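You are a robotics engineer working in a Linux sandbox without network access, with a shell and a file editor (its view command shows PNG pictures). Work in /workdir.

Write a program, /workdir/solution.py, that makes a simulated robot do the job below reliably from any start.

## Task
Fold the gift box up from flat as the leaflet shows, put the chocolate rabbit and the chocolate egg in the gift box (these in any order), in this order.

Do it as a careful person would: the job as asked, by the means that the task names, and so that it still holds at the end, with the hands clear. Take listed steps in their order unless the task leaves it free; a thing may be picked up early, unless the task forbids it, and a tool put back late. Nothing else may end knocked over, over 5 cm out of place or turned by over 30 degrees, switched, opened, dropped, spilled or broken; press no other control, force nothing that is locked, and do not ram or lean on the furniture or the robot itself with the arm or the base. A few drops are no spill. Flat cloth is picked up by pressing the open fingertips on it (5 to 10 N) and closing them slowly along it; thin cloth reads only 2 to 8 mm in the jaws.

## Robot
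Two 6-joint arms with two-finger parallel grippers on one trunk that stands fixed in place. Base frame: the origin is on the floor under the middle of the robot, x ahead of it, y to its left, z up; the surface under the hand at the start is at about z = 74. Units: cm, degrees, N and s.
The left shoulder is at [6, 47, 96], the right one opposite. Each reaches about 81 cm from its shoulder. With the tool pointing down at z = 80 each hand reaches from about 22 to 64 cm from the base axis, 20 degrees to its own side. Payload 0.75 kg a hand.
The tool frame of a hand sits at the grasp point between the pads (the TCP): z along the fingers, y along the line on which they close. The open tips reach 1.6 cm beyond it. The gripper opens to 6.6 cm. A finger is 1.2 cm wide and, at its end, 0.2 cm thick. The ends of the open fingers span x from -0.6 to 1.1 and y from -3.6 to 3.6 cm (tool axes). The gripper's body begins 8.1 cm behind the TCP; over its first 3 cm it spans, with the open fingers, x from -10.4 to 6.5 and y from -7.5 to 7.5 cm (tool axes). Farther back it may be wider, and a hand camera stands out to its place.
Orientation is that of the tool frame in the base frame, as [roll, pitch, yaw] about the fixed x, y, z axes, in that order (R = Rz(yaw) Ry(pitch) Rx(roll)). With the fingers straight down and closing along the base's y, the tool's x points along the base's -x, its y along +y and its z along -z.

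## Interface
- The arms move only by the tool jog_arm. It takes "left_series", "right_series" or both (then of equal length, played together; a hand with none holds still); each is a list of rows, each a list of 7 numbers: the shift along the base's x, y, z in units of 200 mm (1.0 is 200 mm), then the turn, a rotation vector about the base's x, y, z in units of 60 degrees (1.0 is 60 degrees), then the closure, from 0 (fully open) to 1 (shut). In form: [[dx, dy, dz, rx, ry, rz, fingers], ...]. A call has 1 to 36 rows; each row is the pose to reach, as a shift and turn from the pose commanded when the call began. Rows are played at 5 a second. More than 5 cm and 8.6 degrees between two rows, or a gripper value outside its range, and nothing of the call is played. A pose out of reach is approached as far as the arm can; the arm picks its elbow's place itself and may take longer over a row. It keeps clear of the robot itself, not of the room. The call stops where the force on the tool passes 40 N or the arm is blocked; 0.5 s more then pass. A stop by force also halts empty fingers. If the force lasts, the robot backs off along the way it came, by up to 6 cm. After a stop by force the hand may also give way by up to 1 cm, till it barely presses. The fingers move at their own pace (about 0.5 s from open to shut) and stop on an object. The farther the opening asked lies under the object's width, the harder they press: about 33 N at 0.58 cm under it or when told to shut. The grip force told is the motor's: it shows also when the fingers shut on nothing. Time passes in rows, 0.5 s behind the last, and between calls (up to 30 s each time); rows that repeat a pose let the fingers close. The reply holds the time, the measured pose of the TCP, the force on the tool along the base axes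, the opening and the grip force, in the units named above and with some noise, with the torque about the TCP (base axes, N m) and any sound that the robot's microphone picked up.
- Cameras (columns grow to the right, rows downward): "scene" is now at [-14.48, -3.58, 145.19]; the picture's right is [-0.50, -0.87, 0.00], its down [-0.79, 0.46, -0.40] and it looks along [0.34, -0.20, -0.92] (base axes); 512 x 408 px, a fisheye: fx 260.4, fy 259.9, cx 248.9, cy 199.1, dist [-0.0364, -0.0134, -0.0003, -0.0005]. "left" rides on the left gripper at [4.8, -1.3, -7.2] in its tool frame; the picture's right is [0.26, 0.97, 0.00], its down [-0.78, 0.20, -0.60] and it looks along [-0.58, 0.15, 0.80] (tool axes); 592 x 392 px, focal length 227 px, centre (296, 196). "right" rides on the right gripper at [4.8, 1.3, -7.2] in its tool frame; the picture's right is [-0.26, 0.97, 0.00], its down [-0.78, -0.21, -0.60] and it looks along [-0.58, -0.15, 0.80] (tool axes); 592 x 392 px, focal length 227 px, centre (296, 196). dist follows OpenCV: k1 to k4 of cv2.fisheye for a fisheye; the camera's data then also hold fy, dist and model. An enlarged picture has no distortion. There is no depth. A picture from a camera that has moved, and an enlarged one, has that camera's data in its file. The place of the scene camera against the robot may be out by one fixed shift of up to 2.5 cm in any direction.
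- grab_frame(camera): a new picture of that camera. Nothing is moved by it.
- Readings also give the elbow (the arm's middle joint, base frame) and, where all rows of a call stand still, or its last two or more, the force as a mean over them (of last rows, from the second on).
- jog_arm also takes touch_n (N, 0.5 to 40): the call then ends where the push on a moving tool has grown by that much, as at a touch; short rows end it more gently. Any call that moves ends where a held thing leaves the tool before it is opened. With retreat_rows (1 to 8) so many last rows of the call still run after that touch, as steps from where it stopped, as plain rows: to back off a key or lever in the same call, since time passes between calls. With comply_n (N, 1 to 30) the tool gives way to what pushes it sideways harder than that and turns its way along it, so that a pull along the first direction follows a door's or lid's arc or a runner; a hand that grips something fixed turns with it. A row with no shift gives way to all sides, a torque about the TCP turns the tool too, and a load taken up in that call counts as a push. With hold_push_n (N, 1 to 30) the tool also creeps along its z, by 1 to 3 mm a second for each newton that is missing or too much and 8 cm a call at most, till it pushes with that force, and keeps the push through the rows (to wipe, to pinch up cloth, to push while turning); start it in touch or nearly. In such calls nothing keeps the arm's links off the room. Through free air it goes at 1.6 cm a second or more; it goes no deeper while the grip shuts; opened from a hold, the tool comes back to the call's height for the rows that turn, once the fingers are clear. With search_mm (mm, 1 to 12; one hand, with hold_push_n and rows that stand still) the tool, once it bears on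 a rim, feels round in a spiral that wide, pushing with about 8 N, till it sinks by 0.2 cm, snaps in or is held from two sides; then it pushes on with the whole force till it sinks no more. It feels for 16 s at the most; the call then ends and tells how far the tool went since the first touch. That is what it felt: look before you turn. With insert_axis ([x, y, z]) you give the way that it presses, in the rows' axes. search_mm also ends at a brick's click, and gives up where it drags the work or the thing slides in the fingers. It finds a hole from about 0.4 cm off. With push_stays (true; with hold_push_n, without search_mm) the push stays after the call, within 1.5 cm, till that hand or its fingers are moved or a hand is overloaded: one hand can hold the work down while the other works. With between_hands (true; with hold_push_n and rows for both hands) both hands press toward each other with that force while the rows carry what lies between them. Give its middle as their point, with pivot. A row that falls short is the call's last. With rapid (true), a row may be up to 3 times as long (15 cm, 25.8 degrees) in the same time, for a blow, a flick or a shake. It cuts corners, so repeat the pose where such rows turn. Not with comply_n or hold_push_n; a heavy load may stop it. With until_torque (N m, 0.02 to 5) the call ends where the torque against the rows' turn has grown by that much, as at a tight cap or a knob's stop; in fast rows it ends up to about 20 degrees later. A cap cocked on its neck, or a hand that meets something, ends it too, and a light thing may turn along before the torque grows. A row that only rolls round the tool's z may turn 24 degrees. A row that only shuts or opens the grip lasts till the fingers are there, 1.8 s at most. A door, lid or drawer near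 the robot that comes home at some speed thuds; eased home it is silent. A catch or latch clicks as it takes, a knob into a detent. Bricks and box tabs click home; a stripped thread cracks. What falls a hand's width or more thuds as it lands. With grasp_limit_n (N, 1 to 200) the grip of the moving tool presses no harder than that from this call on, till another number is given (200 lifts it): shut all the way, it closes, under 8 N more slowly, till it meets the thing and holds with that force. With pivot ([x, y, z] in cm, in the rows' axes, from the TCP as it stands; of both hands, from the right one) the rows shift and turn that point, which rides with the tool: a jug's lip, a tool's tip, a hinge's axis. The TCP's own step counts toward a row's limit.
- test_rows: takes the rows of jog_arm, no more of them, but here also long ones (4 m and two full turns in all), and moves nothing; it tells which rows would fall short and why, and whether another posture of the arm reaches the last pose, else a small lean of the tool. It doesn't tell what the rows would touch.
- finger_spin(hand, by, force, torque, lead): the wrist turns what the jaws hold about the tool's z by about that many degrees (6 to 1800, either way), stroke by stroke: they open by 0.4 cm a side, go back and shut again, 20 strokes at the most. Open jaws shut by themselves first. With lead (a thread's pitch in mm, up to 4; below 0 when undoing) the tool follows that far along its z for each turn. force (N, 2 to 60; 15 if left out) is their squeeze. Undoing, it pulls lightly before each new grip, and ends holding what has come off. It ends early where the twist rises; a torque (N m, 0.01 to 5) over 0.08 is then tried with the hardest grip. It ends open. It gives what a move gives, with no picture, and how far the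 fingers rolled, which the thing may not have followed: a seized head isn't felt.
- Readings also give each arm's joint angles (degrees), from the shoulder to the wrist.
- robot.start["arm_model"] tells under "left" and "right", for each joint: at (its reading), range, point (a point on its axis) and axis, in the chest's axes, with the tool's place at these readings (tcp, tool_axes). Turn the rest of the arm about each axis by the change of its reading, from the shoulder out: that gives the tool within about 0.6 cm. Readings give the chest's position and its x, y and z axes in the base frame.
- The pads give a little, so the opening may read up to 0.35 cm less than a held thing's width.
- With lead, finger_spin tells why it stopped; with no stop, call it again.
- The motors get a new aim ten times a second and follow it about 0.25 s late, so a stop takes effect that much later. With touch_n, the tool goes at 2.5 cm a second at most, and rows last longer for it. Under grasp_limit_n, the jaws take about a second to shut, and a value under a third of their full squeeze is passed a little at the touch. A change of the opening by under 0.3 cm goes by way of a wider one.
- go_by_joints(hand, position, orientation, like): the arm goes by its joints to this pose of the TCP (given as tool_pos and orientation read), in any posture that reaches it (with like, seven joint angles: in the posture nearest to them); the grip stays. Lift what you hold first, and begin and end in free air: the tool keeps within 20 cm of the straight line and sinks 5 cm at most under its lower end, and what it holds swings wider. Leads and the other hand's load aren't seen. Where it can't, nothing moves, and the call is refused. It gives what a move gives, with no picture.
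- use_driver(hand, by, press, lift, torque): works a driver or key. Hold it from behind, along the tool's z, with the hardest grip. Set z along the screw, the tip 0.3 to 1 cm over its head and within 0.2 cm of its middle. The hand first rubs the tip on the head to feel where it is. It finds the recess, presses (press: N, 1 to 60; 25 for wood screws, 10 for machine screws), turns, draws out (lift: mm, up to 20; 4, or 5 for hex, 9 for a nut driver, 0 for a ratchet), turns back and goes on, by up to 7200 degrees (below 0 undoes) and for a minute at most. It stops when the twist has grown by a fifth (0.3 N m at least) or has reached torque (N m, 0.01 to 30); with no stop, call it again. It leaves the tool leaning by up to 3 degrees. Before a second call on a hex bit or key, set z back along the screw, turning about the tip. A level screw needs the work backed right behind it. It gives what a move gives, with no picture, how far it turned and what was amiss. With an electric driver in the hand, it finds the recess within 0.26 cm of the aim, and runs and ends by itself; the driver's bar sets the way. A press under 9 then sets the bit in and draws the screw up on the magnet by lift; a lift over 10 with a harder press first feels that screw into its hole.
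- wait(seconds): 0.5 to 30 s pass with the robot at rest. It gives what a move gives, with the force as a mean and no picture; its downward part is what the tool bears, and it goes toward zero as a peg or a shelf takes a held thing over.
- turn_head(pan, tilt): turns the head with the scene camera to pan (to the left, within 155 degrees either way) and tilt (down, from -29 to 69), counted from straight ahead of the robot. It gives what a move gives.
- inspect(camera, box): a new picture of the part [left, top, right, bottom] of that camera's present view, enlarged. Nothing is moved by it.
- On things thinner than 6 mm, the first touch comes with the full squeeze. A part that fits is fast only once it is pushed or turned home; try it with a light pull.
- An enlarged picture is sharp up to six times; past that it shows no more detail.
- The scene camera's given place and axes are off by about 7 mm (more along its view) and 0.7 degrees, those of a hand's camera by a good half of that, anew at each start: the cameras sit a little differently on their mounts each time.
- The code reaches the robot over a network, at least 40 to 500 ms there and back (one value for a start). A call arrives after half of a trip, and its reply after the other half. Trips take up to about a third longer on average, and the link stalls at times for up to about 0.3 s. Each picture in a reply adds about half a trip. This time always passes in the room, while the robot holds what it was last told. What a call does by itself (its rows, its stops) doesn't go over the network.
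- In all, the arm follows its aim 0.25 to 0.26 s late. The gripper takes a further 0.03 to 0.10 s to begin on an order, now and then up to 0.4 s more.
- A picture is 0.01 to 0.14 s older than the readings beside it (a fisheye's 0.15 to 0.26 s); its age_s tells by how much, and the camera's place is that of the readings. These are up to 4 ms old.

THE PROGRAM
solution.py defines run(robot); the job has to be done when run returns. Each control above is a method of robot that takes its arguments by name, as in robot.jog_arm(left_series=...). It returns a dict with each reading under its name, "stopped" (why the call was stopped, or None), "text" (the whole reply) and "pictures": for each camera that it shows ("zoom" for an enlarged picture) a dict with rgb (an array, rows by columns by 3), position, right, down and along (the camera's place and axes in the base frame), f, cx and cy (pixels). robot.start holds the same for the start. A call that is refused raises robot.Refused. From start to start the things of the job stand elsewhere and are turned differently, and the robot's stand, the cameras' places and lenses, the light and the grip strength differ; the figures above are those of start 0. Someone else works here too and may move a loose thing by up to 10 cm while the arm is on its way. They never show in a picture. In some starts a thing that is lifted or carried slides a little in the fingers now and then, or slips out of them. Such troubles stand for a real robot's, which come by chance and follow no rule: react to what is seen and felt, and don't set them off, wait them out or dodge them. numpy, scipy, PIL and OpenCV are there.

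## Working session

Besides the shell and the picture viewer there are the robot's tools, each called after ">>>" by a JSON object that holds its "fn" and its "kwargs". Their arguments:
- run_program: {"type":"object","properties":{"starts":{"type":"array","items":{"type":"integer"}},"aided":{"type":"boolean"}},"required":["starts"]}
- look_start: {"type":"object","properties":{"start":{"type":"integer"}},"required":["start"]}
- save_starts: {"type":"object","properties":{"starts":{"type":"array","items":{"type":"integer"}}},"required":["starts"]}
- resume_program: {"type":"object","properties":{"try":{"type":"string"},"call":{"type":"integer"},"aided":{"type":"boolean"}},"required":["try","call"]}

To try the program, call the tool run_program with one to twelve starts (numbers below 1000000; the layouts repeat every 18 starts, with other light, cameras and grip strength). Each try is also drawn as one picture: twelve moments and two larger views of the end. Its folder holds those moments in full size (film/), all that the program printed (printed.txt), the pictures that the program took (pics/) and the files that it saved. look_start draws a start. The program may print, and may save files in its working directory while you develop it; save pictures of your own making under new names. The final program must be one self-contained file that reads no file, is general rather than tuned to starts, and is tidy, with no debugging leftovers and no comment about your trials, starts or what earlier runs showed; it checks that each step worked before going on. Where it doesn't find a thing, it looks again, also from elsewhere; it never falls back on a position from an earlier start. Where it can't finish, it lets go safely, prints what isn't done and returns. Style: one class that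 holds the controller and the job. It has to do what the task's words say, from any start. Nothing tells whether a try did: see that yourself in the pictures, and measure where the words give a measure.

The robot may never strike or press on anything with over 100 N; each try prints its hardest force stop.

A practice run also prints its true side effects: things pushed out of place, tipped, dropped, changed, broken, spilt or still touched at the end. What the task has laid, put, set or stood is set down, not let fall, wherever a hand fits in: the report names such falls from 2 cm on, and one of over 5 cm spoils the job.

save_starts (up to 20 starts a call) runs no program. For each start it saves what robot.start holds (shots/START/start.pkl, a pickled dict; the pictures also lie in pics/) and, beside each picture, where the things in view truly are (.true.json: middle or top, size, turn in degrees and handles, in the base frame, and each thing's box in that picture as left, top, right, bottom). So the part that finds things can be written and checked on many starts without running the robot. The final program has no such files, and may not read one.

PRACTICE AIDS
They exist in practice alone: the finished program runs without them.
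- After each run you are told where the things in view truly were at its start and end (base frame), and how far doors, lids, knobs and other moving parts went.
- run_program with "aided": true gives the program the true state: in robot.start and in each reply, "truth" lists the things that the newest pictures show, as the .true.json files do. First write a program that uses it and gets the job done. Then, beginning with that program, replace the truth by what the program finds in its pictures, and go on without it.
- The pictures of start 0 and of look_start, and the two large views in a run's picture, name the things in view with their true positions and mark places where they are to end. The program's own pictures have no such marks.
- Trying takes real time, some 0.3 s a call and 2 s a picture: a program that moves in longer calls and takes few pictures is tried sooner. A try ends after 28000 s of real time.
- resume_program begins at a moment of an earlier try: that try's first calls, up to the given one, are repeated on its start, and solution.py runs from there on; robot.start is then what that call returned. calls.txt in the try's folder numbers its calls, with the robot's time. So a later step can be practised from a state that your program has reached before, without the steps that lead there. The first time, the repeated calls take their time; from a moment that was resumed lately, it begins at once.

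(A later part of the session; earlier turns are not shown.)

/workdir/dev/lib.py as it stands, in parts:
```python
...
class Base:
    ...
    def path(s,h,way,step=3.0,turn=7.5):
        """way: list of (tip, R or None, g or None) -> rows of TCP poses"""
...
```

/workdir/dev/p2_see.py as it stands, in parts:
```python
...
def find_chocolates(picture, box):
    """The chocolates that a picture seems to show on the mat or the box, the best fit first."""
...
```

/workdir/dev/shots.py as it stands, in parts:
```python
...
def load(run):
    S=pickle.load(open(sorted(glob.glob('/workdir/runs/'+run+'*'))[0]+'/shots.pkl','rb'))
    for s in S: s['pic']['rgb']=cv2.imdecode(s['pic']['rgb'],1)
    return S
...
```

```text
truly, at the start (base frame, cm): gift box middle [45.7, -3.2, 74.1], turned -76.0 degrees; chocolate rabbit middle [53.3, 25.8, 77.9], turned 38.0 degrees; gift box inside top [46.1, -3.1, 74.3], turned -76.0 degrees; chocolate egg middle [43.3, -30.4, 75.5], turned -151.0 degrees; gift box right front ear middle [40.3, -16.5, 74.1], turned to 0.0 degrees (shut 90.0, open 0.0); gift box front wall middle [37.4, -5.2, 74.1], turned to 0.0 degrees (shut 90.0, open 0.0); gift box left front ear middle [34.8, 6.2, 74.1], turned to 0.0 degrees (shut 90.0, open 0.0); gift box right outer wall middle [48.5, -14.6, 74.1], turned to 0.0 degrees (shut 90.0, open 0.0); gift box right wall top middle [49.2, -17.2, 74.1], turned to 0.0 degrees (shut 90.0, open 0.0); gift box right inner wall middle [49.8, -19.8, 74.1], turned to 0.0 degrees (shut 90.0, open 0.0); gift box left wall top middle [42.3, 10.9, 74.1], turned to 0.0 degrees (shut 90.0, open 0.0); gift box left inner wall middle [41.7, 13.5, 74.1], turned to 0.0 degrees (shut 90.0, open 0.0); gift box left outer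 wall middle [42.9, 8.2, 74.1], turned to 0.0 degrees (shut 90.0, open 0.0); gift box right back ear middle [56.7, -12.5, 74.1], turned to 0.0 degrees (shut 90.0, open 0.0); gift box back wall middle [54.1, -1.1, 74.1], turned to -0.0 degrees (shut 90.0, open 0.0); gift box left back ear middle [51.2, 10.2, 74.1], turned to 0.0 degrees (shut 90.0, open 0.0)
truly, at the end (base frame, cm): gift box middle [37.1, 2.7, 74.1], turned -90.0 degrees; chocolate rabbit middle [36.8, 6.7, 78.2], turned -3.0 degrees; gift box inside top [37.5, 2.7, 74.3], turned -90.0 degrees; chocolate egg middle [37.2, -1.1, 75.8], turned -88.0 degrees; gift box left wall top middle [37.2, 11.8, 78.9], turned to 91.2 degrees (shut 90.0, open 0.0); gift box left front ear middle [33.6, 11.8, 76.6], turned to 89.5 degrees (shut 90.0, open 0.0); gift box left outer wall middle [37.2, 12.1, 76.6], turned to 89.4 degrees (shut 90.0, open 0.0); gift box left inner wall middle [37.2, 11.4, 76.6], turned to 88.0 degrees (shut 90.0, open 0.0); gift box right wall top middle [37.1, -6.3, 78.9], turned to 92.3 degrees (shut 90.0, open 0.0); gift box right outer wall middle [37.1, -6.6, 76.6], turned to 89.4 degrees (shut 90.0, open 0.0); gift box right front ear middle [33.5, -6.2, 76.6], turned to 89.5 degrees (shut 90.0, open 0.0); gift box right inner wall middle [37.1, -5.9, 76.6], turned to 86.9 degrees (shut 90.0, open 0.0); gift box front wall middle [30.9, 2.8, 76.6], turned to 87.3 degrees (shut 90.0, open 0.0)
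truly, parts that move: gift box right front ear turns from 90 (shut) to 0 (open) degrees: 0 at the start, -30.5 to 161.3 on the way, 89.5 at the end; gift box front wall turns from 90 (shut) to 0 (open) degrees: 0 at the start, 0 to 147.2 on the way, 87.3 at the end; gift box left front ear turns from 90 (shut) to 0 (open) degrees: 0 at the start, -30.5 to 164.5 on the way, 89.5 at the end; gift box right outer wall turns from 90 (shut) to 0 (open) degrees: 0 at the start, -0.1 to 90.6 on the way, 89.4 at the end; gift box right wall top turns from 90 (shut) to 0 (open) degrees: 0 at the start, 0 to 156.9 on the way, 92.3 at the end; gift box right inner wall turns from 90 (shut) to 0 (open) degrees: 0 at the start, -2.3 to 108.8 on the way, 86.9 at the end; gift box left wall top turns from 90 (shut) to 0 (open) degrees: 0 at the start, 0 to 157.4 on the way, 91.2 at the end; gift box left inner wall turns from 90 (shut) to 0 (open) degrees: 0 at the start, -0.3 to 108.8 on the way, 88 at the end
Done: the box is folded and latched, and both chocolates are in it.

start 223: the program ran to its end; ended at 1246 s after 599 calls; force stops 0; side effects: none; picture: runs/109_start223/film.png
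truly, at the start (base frame, cm): gift box middle [37.8, 1.4, 74.1], turned -105.0 degrees; chocolate rabbit middle [35.1, 25.2, 77.9], turned 94.0 degrees; gift box inside top [38.2, 1.3, 74.3], turned -105.0 degrees; chocolate egg middle [36.0, -30.3, 75.5], turned -23.0 degrees; gift box right wall top middle [34.0, -12.6, 74.1], turned to 0.0 degrees (shut 90.0, open 0.0); gift box right inner wall middle [33.3, -15.1, 74.1], turned to 0.0 degrees (shut 90.0, open 0.0); gift box right outer wall middle [34.7, -9.9, 74.1], turned to 0.0 degrees (shut 90.0, open 0.0); gift box right front ear middle [26.6, -7.6, 74.1], turned to 0.0 degrees (shut 90.0, open 0.0); gift box right back ear middle [42.8, -12.1, 74.1], turned to 0.0 degrees (shut 90.0, open 0.0); gift box left front ear middle [32.8, 14.9, 74.1], turned to 0.0 degrees (shut 90.0, open 0.0); gift box front wall middle [29.6, 3.7, 74.1], turned to 0.0 degrees (shut 90.0, open 0.0); gift box back wall middle [46.1, -0.9, 74.1], turned to -0.0 degrees (shut 90.0, open 0.0); gift box left wall top middle [41.7, 15.4, 74.1], turned to 0.0 degrees (shut 90.0, open 0.0); gift box left outer wall middle [40.9, 12.7, 74.1], turned to 0.0 degrees (shut 90.0, open 0.0); gift box left inner wall middle [42.4, 18.0, 74.1], turned to 0.0 degrees (shut 90.0, open 0.0); leaflet middle [63.5, -7.4, 87.3], turned -81.0 degrees
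truly, at the end (base frame, cm): gift box middle [36.1, 0.7, 74.1], turned -91.0 degrees; chocolate rabbit middle [36.6, 5.4, 78.2], turned 173.0 degrees; gift box inside top [36.5, 0.7, 74.3], turned -91.0 degrees; chocolate egg middle [36.5, -4.2, 75.8], turned -89.0 degrees; gift box left wall top middle [36.3, 9.7, 78.9], turned to 94.2 degrees (shut 90.0, open 0.0); gift box right wall top middle [35.9, -8.3, 78.9], turned to 93.2 degrees (shut 90.0, open 0.0); gift box left outer wall middle [36.3, 10.1, 76.6], turned to 89.4 degrees (shut 90.0, open 0.0); gift box left front ear middle [32.7, 9.8, 76.6], turned to 89.5 degrees (shut 90.0, open 0.0); gift box left inner wall middle [36.3, 9.4, 76.5], turned to 84.9 degrees (shut 90.0, open 0.0); gift box right outer wall middle [35.9, -8.6, 76.6], turned to 89.4 degrees (shut 90.0, open 0.0); gift box right front ear middle [32.3, -8.2, 76.6], turned to 89.5 degrees (shut 90.0, open 0.0); gift box right inner wall middle [35.9, -7.9, 76.6], turned to 85.9 degrees (shut 90.0, open 0.0)
truly, parts that move: gift box right wall top turns from 90 (shut) to 0 (open) degrees: 0 at the start, 0 to 150.9 on the way, 93.2 at the end; gift box right inner wall turns from 90 (shut) to 0 (open) degrees: 0 at the start, -0.8 to 109.3 on the way, 85.9 at the end; gift box right outer wall turns from 90 (shut) to 0 (open) degrees: 0 at the start, -0.1 to 90.6 on the way, 89.4 at the end; gift box right front ear turns from 90 (shut) to 0 (open) degrees: 0 at the start, -25.7 to 160 on the way, 89.5 at the end; gift box right back ear turns from 90 (shut) to 0 (open) degrees: 0 at the start, -68.7 to 168.9 on the way, 89.5 at the end; gift box left front ear turns from 90 (shut) to 0 (open) degrees: 0 at the start, -25.7 to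 160.2 on the way, 89.5 at the end; gift box front wall turns from 90 (shut) to 0 (open) degrees: 0 at the start, 0 to 145.3 on the way, 86.2 at the end; gift box back wall turns from 90 (shut) to 0 (open) degrees: -0 at the start, -0 to 157.7 on the way, 87.2 at the end
Done: the box is folded and latched, and both chocolates are in it.

start 224: the program ran to its end; ended at 1066 s after 646 calls; force stops 0; side effects: none; picture: runs/109_start224/film.png
truly, at the start (base frame, cm): gift box middle [36.4, -4.1, 74.1], turned 53.0 degrees; chocolate rabbit middle [59.9, 17.3, 77.9], turned -30.0 degrees; gift box inside top [36.1, -3.9, 74.3], turned 53.0 degrees; chocolate egg middle [49.3, -38.0, 75.5], turned -99.0 degrees; gift box left front ear middle [36.1, -18.5, 74.1], turned to 0.0 degrees (shut 90.0, open 0.0); boxwood ball middle [39.5, 83.0, 78.6], turned -90.0 degrees; gift box left inner wall middle [26.1, -17.8, 74.1], turned to 0.0 degrees (shut 90.0, open 0.0); gift box left wall top middle [27.7, -15.7, 74.1], turned to 0.0 degrees (shut 90.0, open 0.0); boxwood ball middle [44.7, 83.0, 78.6], turned -90.0 degrees; gift box left outer wall middle [29.3, -13.5, 74.1], turned to 0.0 degrees (shut 90.0, open 0.0); gift box front wall middle [43.2, -9.3, 74.1], turned to 0.0 degrees (shut 90.0, open 0.0); wooden egg middle [30.3, 80.0, 76.4], turned -90.0 degrees; boxwood ball middle [49.9, 83.0, 78.6], turned -90.0 degrees; wooden carrot middle [39.5, 89.0, 78.5], turned -90.0 degrees; boxwood ball middle [55.1, 83.0, 78.6], turned -90.0 degrees; wooden egg middle [30.3, 87.0, 76.4], turned -90.0 degrees
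truly, at the end (base frame, cm): gift box middle [36.3, 1.6, 74.1], turned 89.0 degrees; chocolate rabbit middle [37.0, 6.3, 78.2], turned 0.0 degrees; gift box inside top [35.9, 1.6, 74.3], turned 89.0 degrees; chocolate egg middle [36.4, -2.2, 75.8], turned -90.0 degrees; gift box right wall top middle [36.5, 10.6, 78.9], turned to 94.3 degrees (shut 90.0, open 0.0); gift box right outer wall middle [36.5, 11.0, 76.6], turned to 89.4 degrees (shut 90.0, open 0.0); gift box right back ear middle [33.0, 10.7, 76.6], turned to 89.5 degrees (shut 90.0, open 0.0); gift box right inner wall middle [36.5, 10.3, 76.5], turned to 84.9 degrees (shut 90.0, open 0.0); gift box left wall top middle [36.1, -7.4, 78.9], turned to 94.1 degrees (shut 90.0, open 0.0); gift box left outer wall middle [36.1, -7.7, 76.6], turned to 89.4 degrees (shut 90.0, open 0.0); gift box left back ear middle [32.5, -7.3, 76.6], turned to 89.5 degrees (shut 90.0, open 0.0); gift box left inner wall middle [36.1, -7.0, 76.5], turned to 85.1 degrees (shut 90.0, open 0.0)
truly, parts that move: gift box left front ear turns from 90 (shut) to 0 (open) degrees: 0 at the start, -32.9 to 166.9 on the way, 89.5 at the end; gift box left inner wall turns from 90 (shut) to 0 (open) degrees: 0 at the start, 0 to 109.1 on the way, 85.1 at the end; gift box left wall top turns from 90 (shut) to 0 (open) degrees: 0 at the start, 0 to 152.2 on the way, 94.1 at the end; gift box left outer wall turns from 90 (shut) to 0 (open) degrees: 0 at the start, -0.1 to 90.5 on the way, 89.4 at the end; gift box front wall turns from 90 (shut) to 0 (open) degrees: 0 at the start, 0 to 147.8 on the way, 86.9 at the end; gift box right back ear turns from 90 (shut) to 0 (open) degrees: 0 at the start, -27.9 to 161.5 on the way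, 89.5 at the end; gift box right inner wall turns from 90 (shut) to 0 (open) degrees: 0 at the start, -0.4 to 109.9 on the way, 84.9 at the end; gift box left back ear turns from 90 (shut) to 0 (open) degrees: 0 at the start, -27.9 to 161.6 on the way, 89.5 at the end
Done: the box is folded and latched, and both chocolates are in it.

start 225: the program ran to its end; ended at 1269 s after 627 calls; force stops 0; side effects: none; picture: runs/109_start225/film.png
truly, at the start (base frame, cm): gift box middle [39.5, -16.0, 74.1], turned 85.0 degrees; chocolate rabbit middle [39.0, 18.4, 77.9], turned 144.0 degrees; gift box inside top [39.1, -15.9, 74.3], turned 85.0 degrees; chocolate egg middle [59.6, -42.6, 75.5], turned -170.0 degrees; gift box right inner wall middle [41.0, 1.1, 74.1], turned to 0.0 degrees (shut 90.0, open 0.0); gift box right wall top middle [40.7, -1.5, 74.1], turned to 0.0 degrees (shut 90.0, open 0.0); gift box right back ear middle [32.1, -3.6, 74.1], turned to 0.0 degrees (shut 90.0, open 0.0); gift box right outer wall middle [40.5, -4.3, 74.1], turned to 0.0 degrees (shut 90.0, open 0.0); gift box left wall top middle [38.2, -30.4, 74.1], turned to 0.0 degrees (shut 90.0, open 0.0); gift box left inner wall middle [38.0, -33.1, 74.1], turned to 0.0 degrees (shut 90.0, open 0.0); gift box left outer wall middle [38.5, -27.7, 74.1], turned to 0.0 degrees (shut 90.0, open 0.0); gift box left back ear middle [30.1, -26.9, 74.1], turned to 0.0 degrees (shut 90.0, open 0.0); gift box left front ear middle [46.9, -28.3, 74.1], turned to 0.0 degrees (shut 90.0, open 0.0); gift box right front ear middle [48.9, -5.1, 74.1], turned to 0.0 degrees (shut 90.0, open 0.0); gift box back wall middle [30.9, -15.2, 74.1], turned to 0.0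 degrees (shut 90.0, open 0.0); gift box front wall middle [48.0, -16.7, 74.1], turned to 0.0 degrees (shut 90.0, open 0.0)
truly, at the end (base frame, cm): gift box middle [36.8, 2.4, 74.1], turned 93.0 degrees; chocolate rabbit middle [36.3, 6.1, 78.2], turned -177.0 degrees; gift box inside top [36.4, 2.4, 74.3], turned 93.0 degrees; chocolate egg middle [37.2, -1.1, 75.8], turned -88.0 degrees; gift box right wall top middle [36.3, 11.4, 78.9], turned to 92.1 degrees (shut 90.0, open 0.0); gift box right outer wall middle [36.3, 11.7, 76.6], turned to 89.4 degrees (shut 90.0, open 0.0); gift box right inner wall middle [36.3, 11.0, 76.6], turned to 87.1 degrees (shut 90.0, open 0.0); gift box left wall top middle [37.2, -6.6, 78.9], turned to 93.6 degrees (shut 90.0, open 0.0); gift box left outer wall middle [37.2, -7.0, 76.6], turned to 89.4 degrees (shut 90.0, open 0.0); gift box left inner wall middle [37.2, -6.3, 76.6], turned to 85.6 degrees (shut 90.0, open 0.0); gift box left front ear middle [40.8, -6.4, 76.6], turned to 89.5 degrees (shut 90.0, open 0.0)
truly, parts that move: gift box right inner wall turns from 90 (shut) to 0 (open) degrees: 0 at the start, -2.2 to 109.2 on the way, 87.1 at the end; gift box right wall top turns from 90 (shut) to 0 (open) degrees: 0 at the start, 0 to 154.8 on the way, 92.1 at the end; gift box right back ear turns from 90 (shut) to 0 (open) degrees: 0 at the start, -27.3 to 160.8 on the way, 89.5 at the end; gift box right outer wall turns from 90 (shut) to 0 (open) degrees: 0 at the start, -0.1 to 90.5 on the way, 89.4 at the end; gift box left wall top turns from 90 (shut) to 0 (open) degrees: 0 at the start, 0 to 153.2 on the way, 93.6 at the end; gift box left inner wall turns from 90 (shut) to 0 (open) degrees: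 0 at the start, -2.1 to 108.6 on the way, 85.6 at the end; gift box left outer wall turns from 90 (shut) to 0 (open) degrees: 0 at the start, -0.1 to 89.9 on the way, 89.4 at the end; gift box left back ear turns from 90 (shut) to 0 (open) degrees: 0 at the start, -27.3 to 159.9 on the way, 89.5 at the end
Done: the box is folded and latched, and both chocolates are in it.

start 226: the program ran to its end; ended at 1072 s after 621 calls; force stops 0; side effects: none; picture: runs/109_start226/film.png
truly, at the start (base frame, cm): gift box middle [38.2, -5.5, 74.1], turned -82.0 degrees; chocolate rabbit middle [43.1, 25.9, 77.9], turned 82.0 degrees; gift box inside top [38.5, -5.5, 74.3], turned -82.0 degrees; chocolate egg middle [37.1, -33.2, 75.5], turned 15.0 degrees; gift box left outer wall middle [36.6, 6.1, 74.1], turned to 0.0 degrees (shut 90.0, open 0.0); gift box left wall top middle [36.2, 8.8, 74.1], turned to 0.0 degrees (shut 90.0, open 0.0); gift box left inner wall middle [35.8, 11.5, 74.1], turned to 0.0 degrees (shut 90.0, open 0.0); gift box left front ear middle [28.2, 4.9, 74.1], turned to 0.0 degrees (shut 90.0, open 0.0); gift box left back ear middle [44.9, 7.2, 74.1], turned to 0.0 degrees (shut 90.0, open 0.0); gift box right wall top middle [40.1, -19.9, 74.1], turned to 0.0 degrees (shut 90.0, open 0.0); gift box right outer wall middle [39.7, -17.2, 74.1], turned to 0.0 degrees (shut 90.0, open 0.0); gift box right inner wall middle [40.5, -22.5, 74.1], turned to 0.0 degrees (shut 90.0, open 0.0); gift box right front ear middle [31.4, -18.2, 74.1], turned to 0.0 degrees (shut 90.0, open 0.0); gift box front wall middle [29.7, -6.7, 74.1], turned to 0.0 degrees (shut 90.0, open 0.0); gift box back wall middle [46.6,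 -4.4, 74.1], turned to 0.0 degrees (shut 90.0, open 0.0); gift box right back ear middle [48.1, -16.0, 74.1], turned to 0.0 degrees (shut 90.0, open 0.0)
truly, at the end (base frame, cm): gift box middle [36.0, 0.8, 74.1], turned -90.0 degrees; chocolate rabbit middle [36.2, 4.1, 78.2], turned -6.0 degrees; gift box inside top [36.4, 0.8, 74.3], turned -90.0 degrees; chocolate egg middle [35.9, -2.9, 75.8], turned 92.0 degrees; gift box left wall top middle [36.1, 9.8, 78.9], turned to 93.3 degrees (shut 90.0, open 0.0); gift box right wall top middle [36.0, -8.2, 78.9], turned to 92.5 degrees (shut 90.0, open 0.0); gift box left outer wall middle [36.1, 10.2, 76.6], turned to 89.4 degrees (shut 90.0, open 0.0); gift box left inner wall middle [36.1, 9.5, 76.6], turned to 85.8 degrees (shut 90.0, open 0.0); gift box right outer wall middle [36.0, -8.5, 76.6], turned to 89.4 degrees (shut 90.0, open 0.0); gift box right inner wall middle [36.0, -7.8, 76.6], turned to 86.6 degrees (shut 90.0, open 0.0)
truly, parts that move: gift box left outer wall turns from 90 (shut) to 0 (open) degrees: 0 at the start, -0.1 to 90.5 on the way, 89.4 at the end; gift box left wall top turns from 90 (shut) to 0 (open) degrees: 0 at the start, 0 to 150.9 on the way, 93.3 at the end; gift box left inner wall turns from 90 (shut) to 0 (open) degrees: 0 at the start, -0.9 to 108 on the way, 85.8 at the end; gift box left front ear turns from 90 (shut) to 0 (open) degrees: 0 at the start, -31.9 to 163 on the way, 89.5 at the end; gift box left back ear turns from 90 (shut) to 0 (open) degrees: 0 at the start, -52.2 to 163.1 on the way, 89.5 at the end; gift box right wall top turns from 90 (shut) to 0 (open) degrees: 0 at the start, 0 to 158 on the way, 92.5 at the end; gift box right outer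 wall turns from 90 (shut) to 0 (open) degrees: 0 at the start, -0.1 to 90.6 on the way, 89.4 at the end; gift box right inner wall turns from 90 (shut) to 0 (open) degrees: 0 at the start, -2.7 to 109.8 on the way, 86.6 at the end
Done: the box is folded and latched, and both chocolates are in it.

start 227: the program ran to its end; ended at 1150 s after 618 calls; force stops 0; side effects: none; picture: runs/109_start227/film.png
truly, at the start (base frame, cm): gift box middle [36.3, -4.0, 74.1], turned 93.0 degrees; chocolate rabbit middle [30.2, 28.7, 77.9], turned -92.0 degrees; gift box inside top [35.9, -4.0, 74.3], turned 93.0 degrees; chocolate egg middle [33.7, -31.8, 75.5], turned -149.0 degrees; gift box left back ear middle [28.4, -16.1, 74.1], turned to 0.0 degrees (shut 90.0, open 0.0); gift box left outer wall middle [36.8, -15.8, 74.1], turned to 0.0 degrees (shut 90.0, open 0.0); gift box left wall top middle [37.0, -18.5, 74.1], turned to 0.0 degrees (shut 90.0, open 0.0); gift box right back ear middle [27.3, 7.3, 74.1], turned to 0.0 degrees (shut 90.0, open 0.0); gift box left inner wall middle [37.1, -21.2, 74.1], turned to 0.0 degrees (shut 90.0, open 0.0); gift box right outer wall middle [35.7, 7.7, 74.1], turned to 0.0 degrees (shut 90.0, open 0.0); gift box back wall middle [27.7, -4.4, 74.1], turned to 0.0 degrees (shut 90.0, open 0.0); gift box right wall top middle [35.6, 10.4, 74.1], turned to 0.0 degrees (shut 90.0, open 0.0); gift box right inner wall middle [35.5, 13.1, 74.1], turned to 0.0 degrees (shut 90.0, open 0.0); gift box left front ear middle [45.2, -15.3, 74.1], turned to 0.0 degrees (shut 90.0, open 0.0); gift box front wall middle [44.8, -3.6, 74.1], turned to 0.0 degrees (shut 90.0, open 0.0); gift box right front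 ear middle [44.1, 8.0, 74.1], turned to 0.0 degrees (shut 90.0, open 0.0)
truly, at the end (base frame, cm): gift box middle [35.6, 1.0, 74.1], turned 88.0 degrees; chocolate rabbit middle [35.7, 5.6, 78.2], turned -1.0 degrees; gift box inside top [35.2, 1.0, 74.3], turned 88.0 degrees; chocolate egg middle [35.4, -2.7, 75.8], turned -92.0 degrees; gift box right wall top middle [36.0, 10.0, 78.9], turned to 92.0 degrees (shut 90.0, open 0.0); gift box right outer wall middle [36.0, 10.4, 76.6], turned to 89.4 degrees (shut 90.0, open 0.0); gift box right back ear middle [32.4, 10.2, 76.5], turned to 89.5 degrees (shut 90.0, open 0.0); gift box left wall top middle [35.3, -8.0, 78.9], turned to 91.4 degrees (shut 90.0, open 0.0); gift box right inner wall middle [36.0, 9.7, 76.6], turned to 87.1 degrees (shut 90.0, open 0.0); gift box left outer wall middle [35.3, -8.3, 76.6], turned to 89.4 degrees (shut 90.0, open 0.0); gift box left back ear middle [31.7, -7.8, 76.5], turned to 89.5 degrees (shut 90.0, open 0.0); gift box left inner wall middle [35.3, -7.6, 76.6], turned to 87.7 degrees (shut 90.0, open 0.0)
truly, parts that move: gift box left back ear turns from 90 (shut) to 0 (open) degrees: 0 at the start, -31.8 to 161.8 on the way, 89.5 at the end; gift box left outer wall turns from 90 (shut) to 0 (open) degrees: 0 at the start, -0.1 to 90.5 on the way, 89.4 at the end; gift box left wall top turns from 90 (shut) to 0 (open) degrees: 0 at the start, 0 to 155.1 on the way, 91.4 at the end; gift box right back ear turns from 90 (shut) to 0 (open) degrees: 0 at the start, -31.8 to 161.3 on the way, 89.5 at the end; gift box left inner wall turns from 90 (shut) to 0 (open) degrees: 0 at the start, -1.9 to 109.7 on the way, 87.7 at the end; gift box right outer wall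 turns from 90 (shut) to 0 (open) degrees: 0 at the start, -0.1 to 90.7 on the way, 89.4 at the end; gift box back wall turns from 90 (shut) to 0 (open) degrees: 0 at the start, 0 to 147.5 on the way, 87.4 at the end; gift box right wall top turns from 90 (shut) to 0 (open) degrees: 0 at the start, 0 to 153.9 on the way, 92 at the end
Done: the box is folded and latched, and both chocolates are in it.
```

View /workdir/runs/109_start221/film.png

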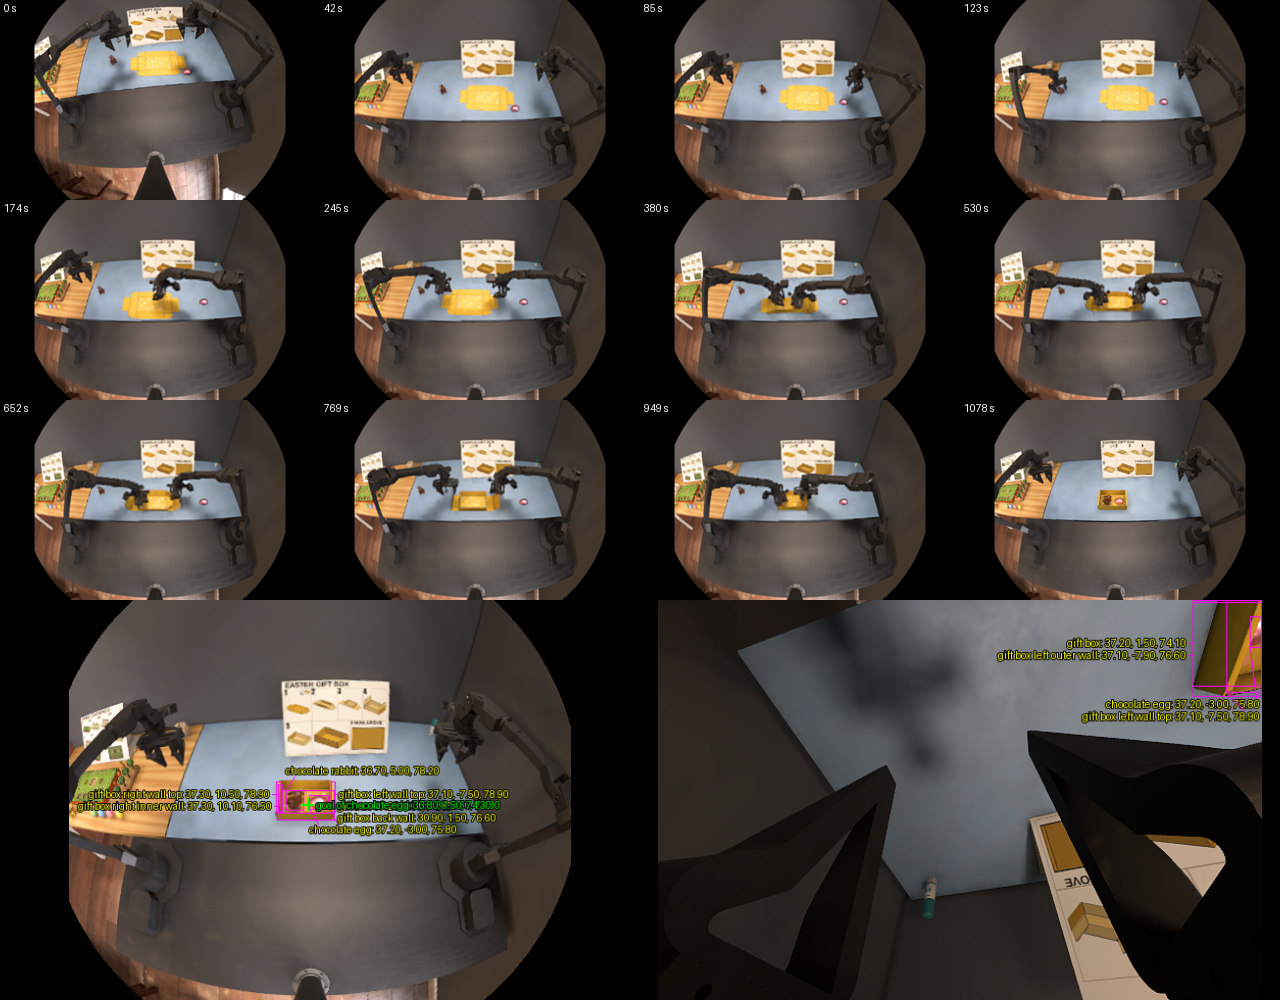

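```bash
cd /workdir; ls runs/109_start221 runs/109_start221/pics | head -30; ls runs/109_start221/pics | tail -6; cat dev/mont.py
```

```text
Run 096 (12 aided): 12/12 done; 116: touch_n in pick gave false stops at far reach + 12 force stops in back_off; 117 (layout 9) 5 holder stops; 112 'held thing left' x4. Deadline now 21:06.
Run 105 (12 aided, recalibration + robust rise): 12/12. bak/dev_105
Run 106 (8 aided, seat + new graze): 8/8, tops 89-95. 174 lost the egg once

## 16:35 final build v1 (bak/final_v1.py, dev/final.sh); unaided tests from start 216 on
runs/109_start221:
calls.txt
film
film.png
pics
printed.txt
solution.py

runs/109_start221/pics:
000_left.json
000_left.png
000_right.json
000_right.png
000_scene.json
000_scene.png
004_scene.json
004_scene.png
005_zoom.json
005_zoom.png
006_zoom.json
006_zoom.png
007_zoom.json
007_zoom.png
008_zoom.json
008_zoom.png
012_left.json
012_left.png
014_left.json
014_left.png
017_left.json
697_zoom.json
697_zoom.png
707_zoom.json
707_zoom.png
708_zoom.json
708_zoom.png
import sys,glob,cv2,numpy as np,os
# usage: mont.py run cols scale [first last]
run=sorted(glob.glob('/workdir/runs/*'))[-1] if sys.argv[1]=='-' else glob.glob('/workdir/runs/'+sys.argv[1]+'*')[0]
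cols=int(sys.argv[2]); sc=float(sys.argv[3])
fs=[f for f in sorted(glob.glob(run+'/pics/*.png')) if not os.path.basename(f).startswith('000')]
if len(sys.argv)>4:
    sel=sys.argv[4]
    fs=[fs[int(i)] for i in sel.split(',')] if ',' in sel else eval('fs['+sel+']')
ims=[cv2.imread(f) for f in fs]
H=max(i.shape[0] for i in ims);W=max(i.shape[1] for i in ims)
rows=(len(ims)+cols-1)//cols
M=np.zeros((rows*H,cols*W,3),np.uint8)
for k,(f,i) in enumerate(zip(fs,ims)):
    i=i.copy(); cv2.putText(i,os.path.basename(f)[:-4],(4,22),0,0.8,(0,255,0),2)
    M[k//cols*H:k//cols*H+i.shape[0],k%cols*W:k%cols*W+i.shape[1]]=i
cv2.imwrite('/workdir/m.png',cv2.resize(M,None,fx=sc,fy=sc,interpolation=cv2.INTER_AREA)); print(run,len(fs))
```

```bash
cd /workdir; cat > dev/ends.py <<'E'
import sys,glob,cv2,numpy as np
runs=sorted(glob.glob('/workdir/runs/'+sys.argv[1]+'_start*')); T=[]
for r in runs:
    i=cv2.imread(sorted(glob.glob(r+'/pics/*_zoom.png'),key=lambda f:int(f.split('/')[-1].split('_')[0]))[-1]); h,w=i.shape[:2]
    i=i[h//8:h-h//8,w//5:w-w//5]; i=cv2.resize(i,(330,250),interpolation=cv2.INTER_AREA); cv2.putText(i,r.split('start')[-1],(4,20),0,0.7,(0,0,255),2); T.append(i)
while len(T)%4: T.append(np.zeros_like(T[0]))
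cv2.imwrite('/workdir/m.png',np.vstack([np.hstack(T[k:k+4]) for k in range(0,len(T),4)]))
E
python3 dev/ends.py 109; cat runs/109_start*/printed.txt | sort | uniq -c
```

```text
     12 Done: the box is folded and latched, and both chocolates are in it.
```

View /workdir/m.png

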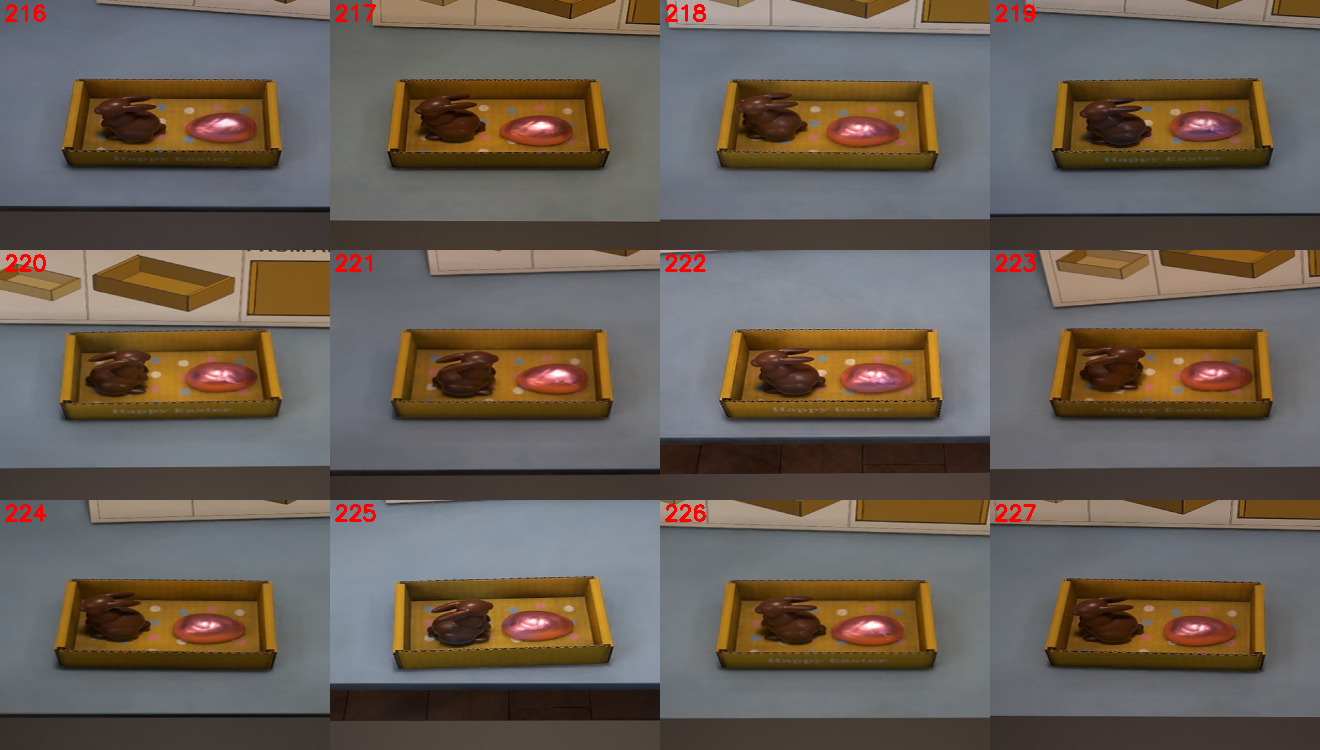

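```bash
cd /workdir; cat > /tmp/eg.py <<'E'
import sys,glob,json,cv2,numpy as np
sys.path.insert(0,'/workdir/bak'); import final_v1 as S
for r in sorted(glob.glob('/workdir/runs/10[5689]_start*')):
    fs=sorted(glob.glob(r+'/pics/*_zoom.png'),key=lambda f:int(f.split('/')[-1].split('_')[0]))[-2:]
    o=r.split('/')[-1]
    for f in fs:
        j=json.load(open(f[:-3]+'json')); p={k:(np.array(v) if isinstance(v,list) else v) for k,v in j.items()}; p['rgb']=cv2.imread(f)[...,::-1].copy()
        if 'f' not in p: print(j.keys()); raise SystemExit
        o+=' | '+' '.join(f'{t.name}{np.round(t.place,1)}m{t.misfit:.2f}' for t in S.find_chocolates(p,np.array([36.,1,74])))
    print(o)
E
python3 /tmp/eg.py
```

```text
105_start1008 | egg[36.  -1.9]m0.15 rabbit[36.4  6.7]m0.15 | rabbit[36.5  6.8]m0.12 egg[36. -2.]m0.14
105_start130 | rabbit[32.3  5.3]m0.14 egg[32.2 -3.4]m0.17 | rabbit[32.3  5.3]m0.16 egg[32.3 -3.7]m0.17
105_start145 | rabbit[37.7  3.9]m0.13 egg[36.5 -4.2]m0.14 | egg[36.5 -4.3]m0.14 rabbit[37.8  3.8]m0.16
105_start146 | egg[32.2 -2.1]m0.11 rabbit[33.3  6.3]m0.18 | egg[32.2 -2.2]m0.10 rabbit[33.4  6.3]m0.18
105_start147 | egg[36.5 -0.2]m0.13 rabbit[36.2  8.2]m0.14 | egg[36.6 -0.3]m0.13 rabbit[36.2  8.2]m0.14
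105_start149 | egg[38.5 -3.1]m0.14 rabbit[38.2  4.9]m0.17 | egg[38.5 -3.1]m0.14 rabbit[38.2  4.9]m0.16
105_start150 | egg[35.3 -0.9]m0.09 rabbit[35.2  6.9]m0.12 | egg[35.3 -0.8]m0.08 rabbit[35.2  6.9]m0.11
105_start151 | egg[34.4 -4.8]m0.15 rabbit[35.4  3.8]m0.19 | egg[34.3 -5.1]m0.17 rabbit[35.1  3.9]m0.19
105_start152 | rabbit[37.5  7.2]m0.11 egg[37.1 -1.5]m0.15 | rabbit[37.4  7.2]m0.10 egg[37.1 -1.6]m0.18
105_start153 | egg[36.1 -2.4]m0.05 rabbit[36.2  3.6]m0.12 | egg[36.1 -2.4]m0.05 rabbit[36.2  3.6]m0.11
105_start154 | egg[33.9 -4.4]m0.13 rabbit[34.8  3.5]m0.16 | egg[33.9 -4.5]m0.13 rabbit[34.8  3.6]m0.14
105_start156 | rabbit[38.1  4.4]m0.11 egg[36.9 -3.2]m0.14 | rabbit[38.2  4.5]m0.12 egg[36.9 -3.2]m0.14
106_start155 | egg[37.8 -2.5]m0.12 rabbit[38.2  4.2]m0.17 | egg[37.9 -2.4]m0.14 rabbit[38.2  4.3]m0.17
106_start157 | egg[33.8 -3.2]m0.14 rabbit[34.7  4.7]m0.18 | egg[33.9 -3.2]m0.14 rabbit[34.7  4.7]m0.17
106_start158 | egg[34.7 -2.6]m0.05 rabbit[35.9  4.2]m0.11 | egg[34.7 -2.7]m0.09 rabbit[35.8  4.2]m0.13
106_start159 | rabbit[35.   2.8]m0.12 egg[34.6 -6.5]m0.15 | rabbit[35.   2.8]m0.12 egg[34.6 -6.5]m0.17
106_start160 | egg[35.8 -1.3]m0.14 rabbit[35.2  7. ]m0.18 | egg[35.7 -1.4]m0.14 rabbit[35.2  7. ]m0.16
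106_start161 | egg[36.9 -2.6]m0.14 rabbit[37.5  6.6]m0.17 | egg[36.9 -2.6]m0.14 rabbit[37.5  6.6]m0.18
106_start171 | egg[37.4  0.6]m0.05 rabbit[37.1  7. ]m0.16 | egg[37.4  0.6]m0.05 rabbit[37.1  7. ]m0.14
106_start174 | rabbit[38.5  5.5]m0.12 egg[37.7 -2.2]m0.14 | rabbit[38.4  5.6]m0.11 egg[37.6 -2.3]m0.14
108_start1 | egg[38.1 -4.3]m0.14 rabbit[39.  4.]m0.18 | egg[38.1 -4.3]m0.14 rabbit[38.9  4. ]m0.18
108_start12 | rabbit[35.3  7.7]m0.14 egg[34.9 -0.2]m0.14 | egg[34.9 -0.3]m0.14 rabbit[35.3  7.7]m0.14
108_start14 | egg[33. -3.]m0.09 rabbit[34.5  4.2]m0.12 | egg[33. -3.]m0.08 rabbit[34.5  4.2]m0.13
109_start216 | egg[34.  -1.5]m0.08 rabbit[34.3  7.2]m0.12 | egg[33.9 -1.5]m0.07 rabbit[34.2  7.2]m0.12
109_start217 | egg[33.3 -4.3]m0.14 rabbit[34.4  3.8]m0.18 | rabbit[34.3  3.8]m0.13 egg[33.3 -4.4]m0.14
109_start218 | egg[34.2 -3.2]m0.11 rabbit[35.5  4.8]m0.16 | egg[34.1 -3.2]m0.11 rabbit[35.5  4.8]m0.15
109_start219 | egg[37.6 -2.2]m0.12 rabbit[37.   5.8]m0.14 | rabbit[37.   5.8]m0.12 egg[37.5 -2.2]m0.12
109_start220 | rabbit[37.4  5.1]m0.15 egg[37.7 -3.7]m0.17 | rabbit[37.4  5.2]m0.15 egg[37.7 -4. ]m0.17
109_start221 | egg[35.2 -2. ]m0.13 rabbit[35.1  6. ]m0.18 | egg[35.3 -2. ]m0.13 rabbit[35.2  5.9]m0.17
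109_start222 | egg[35.5 -0.3]m0.09 rabbit[35.3  7.3]m0.12 | rabbit[35.3  7.3]m0.12 egg[35.5 -0.3]m0.12
109_start223 | rabbit[35.   6.3]m0.16 egg[34.5 -2.9]m0.18 | rabbit[35.   6.3]m0.15 egg[34.5 -2.9]m0.17
109_start224 | rabbit[36.7  4.7]m0.12 egg[35.8 -3.7]m0.15 | rabbit[36.7  4.7]m0.11 egg[35.8 -3.7]m0.18
109_start225 | egg[36.5 -2. ]m0.06 rabbit[36.   4.6]m0.15 | egg[36.5 -2. ]m0.06 rabbit[36.1  4.6]m0.14
109_start226 | egg[33.8 -3.5]m0.14 rabbit[34.5  3.8]m0.19 | egg[33.8 -3.6]m0.14 rabbit[34.5  3.8]m0.16
109_start227 | egg[33.8 -1.8]m0.15 rabbit[34.6  6.5]m0.16 | rabbit[34.5  6.5]m0.14 egg[33.8 -1.8]m0.14
```

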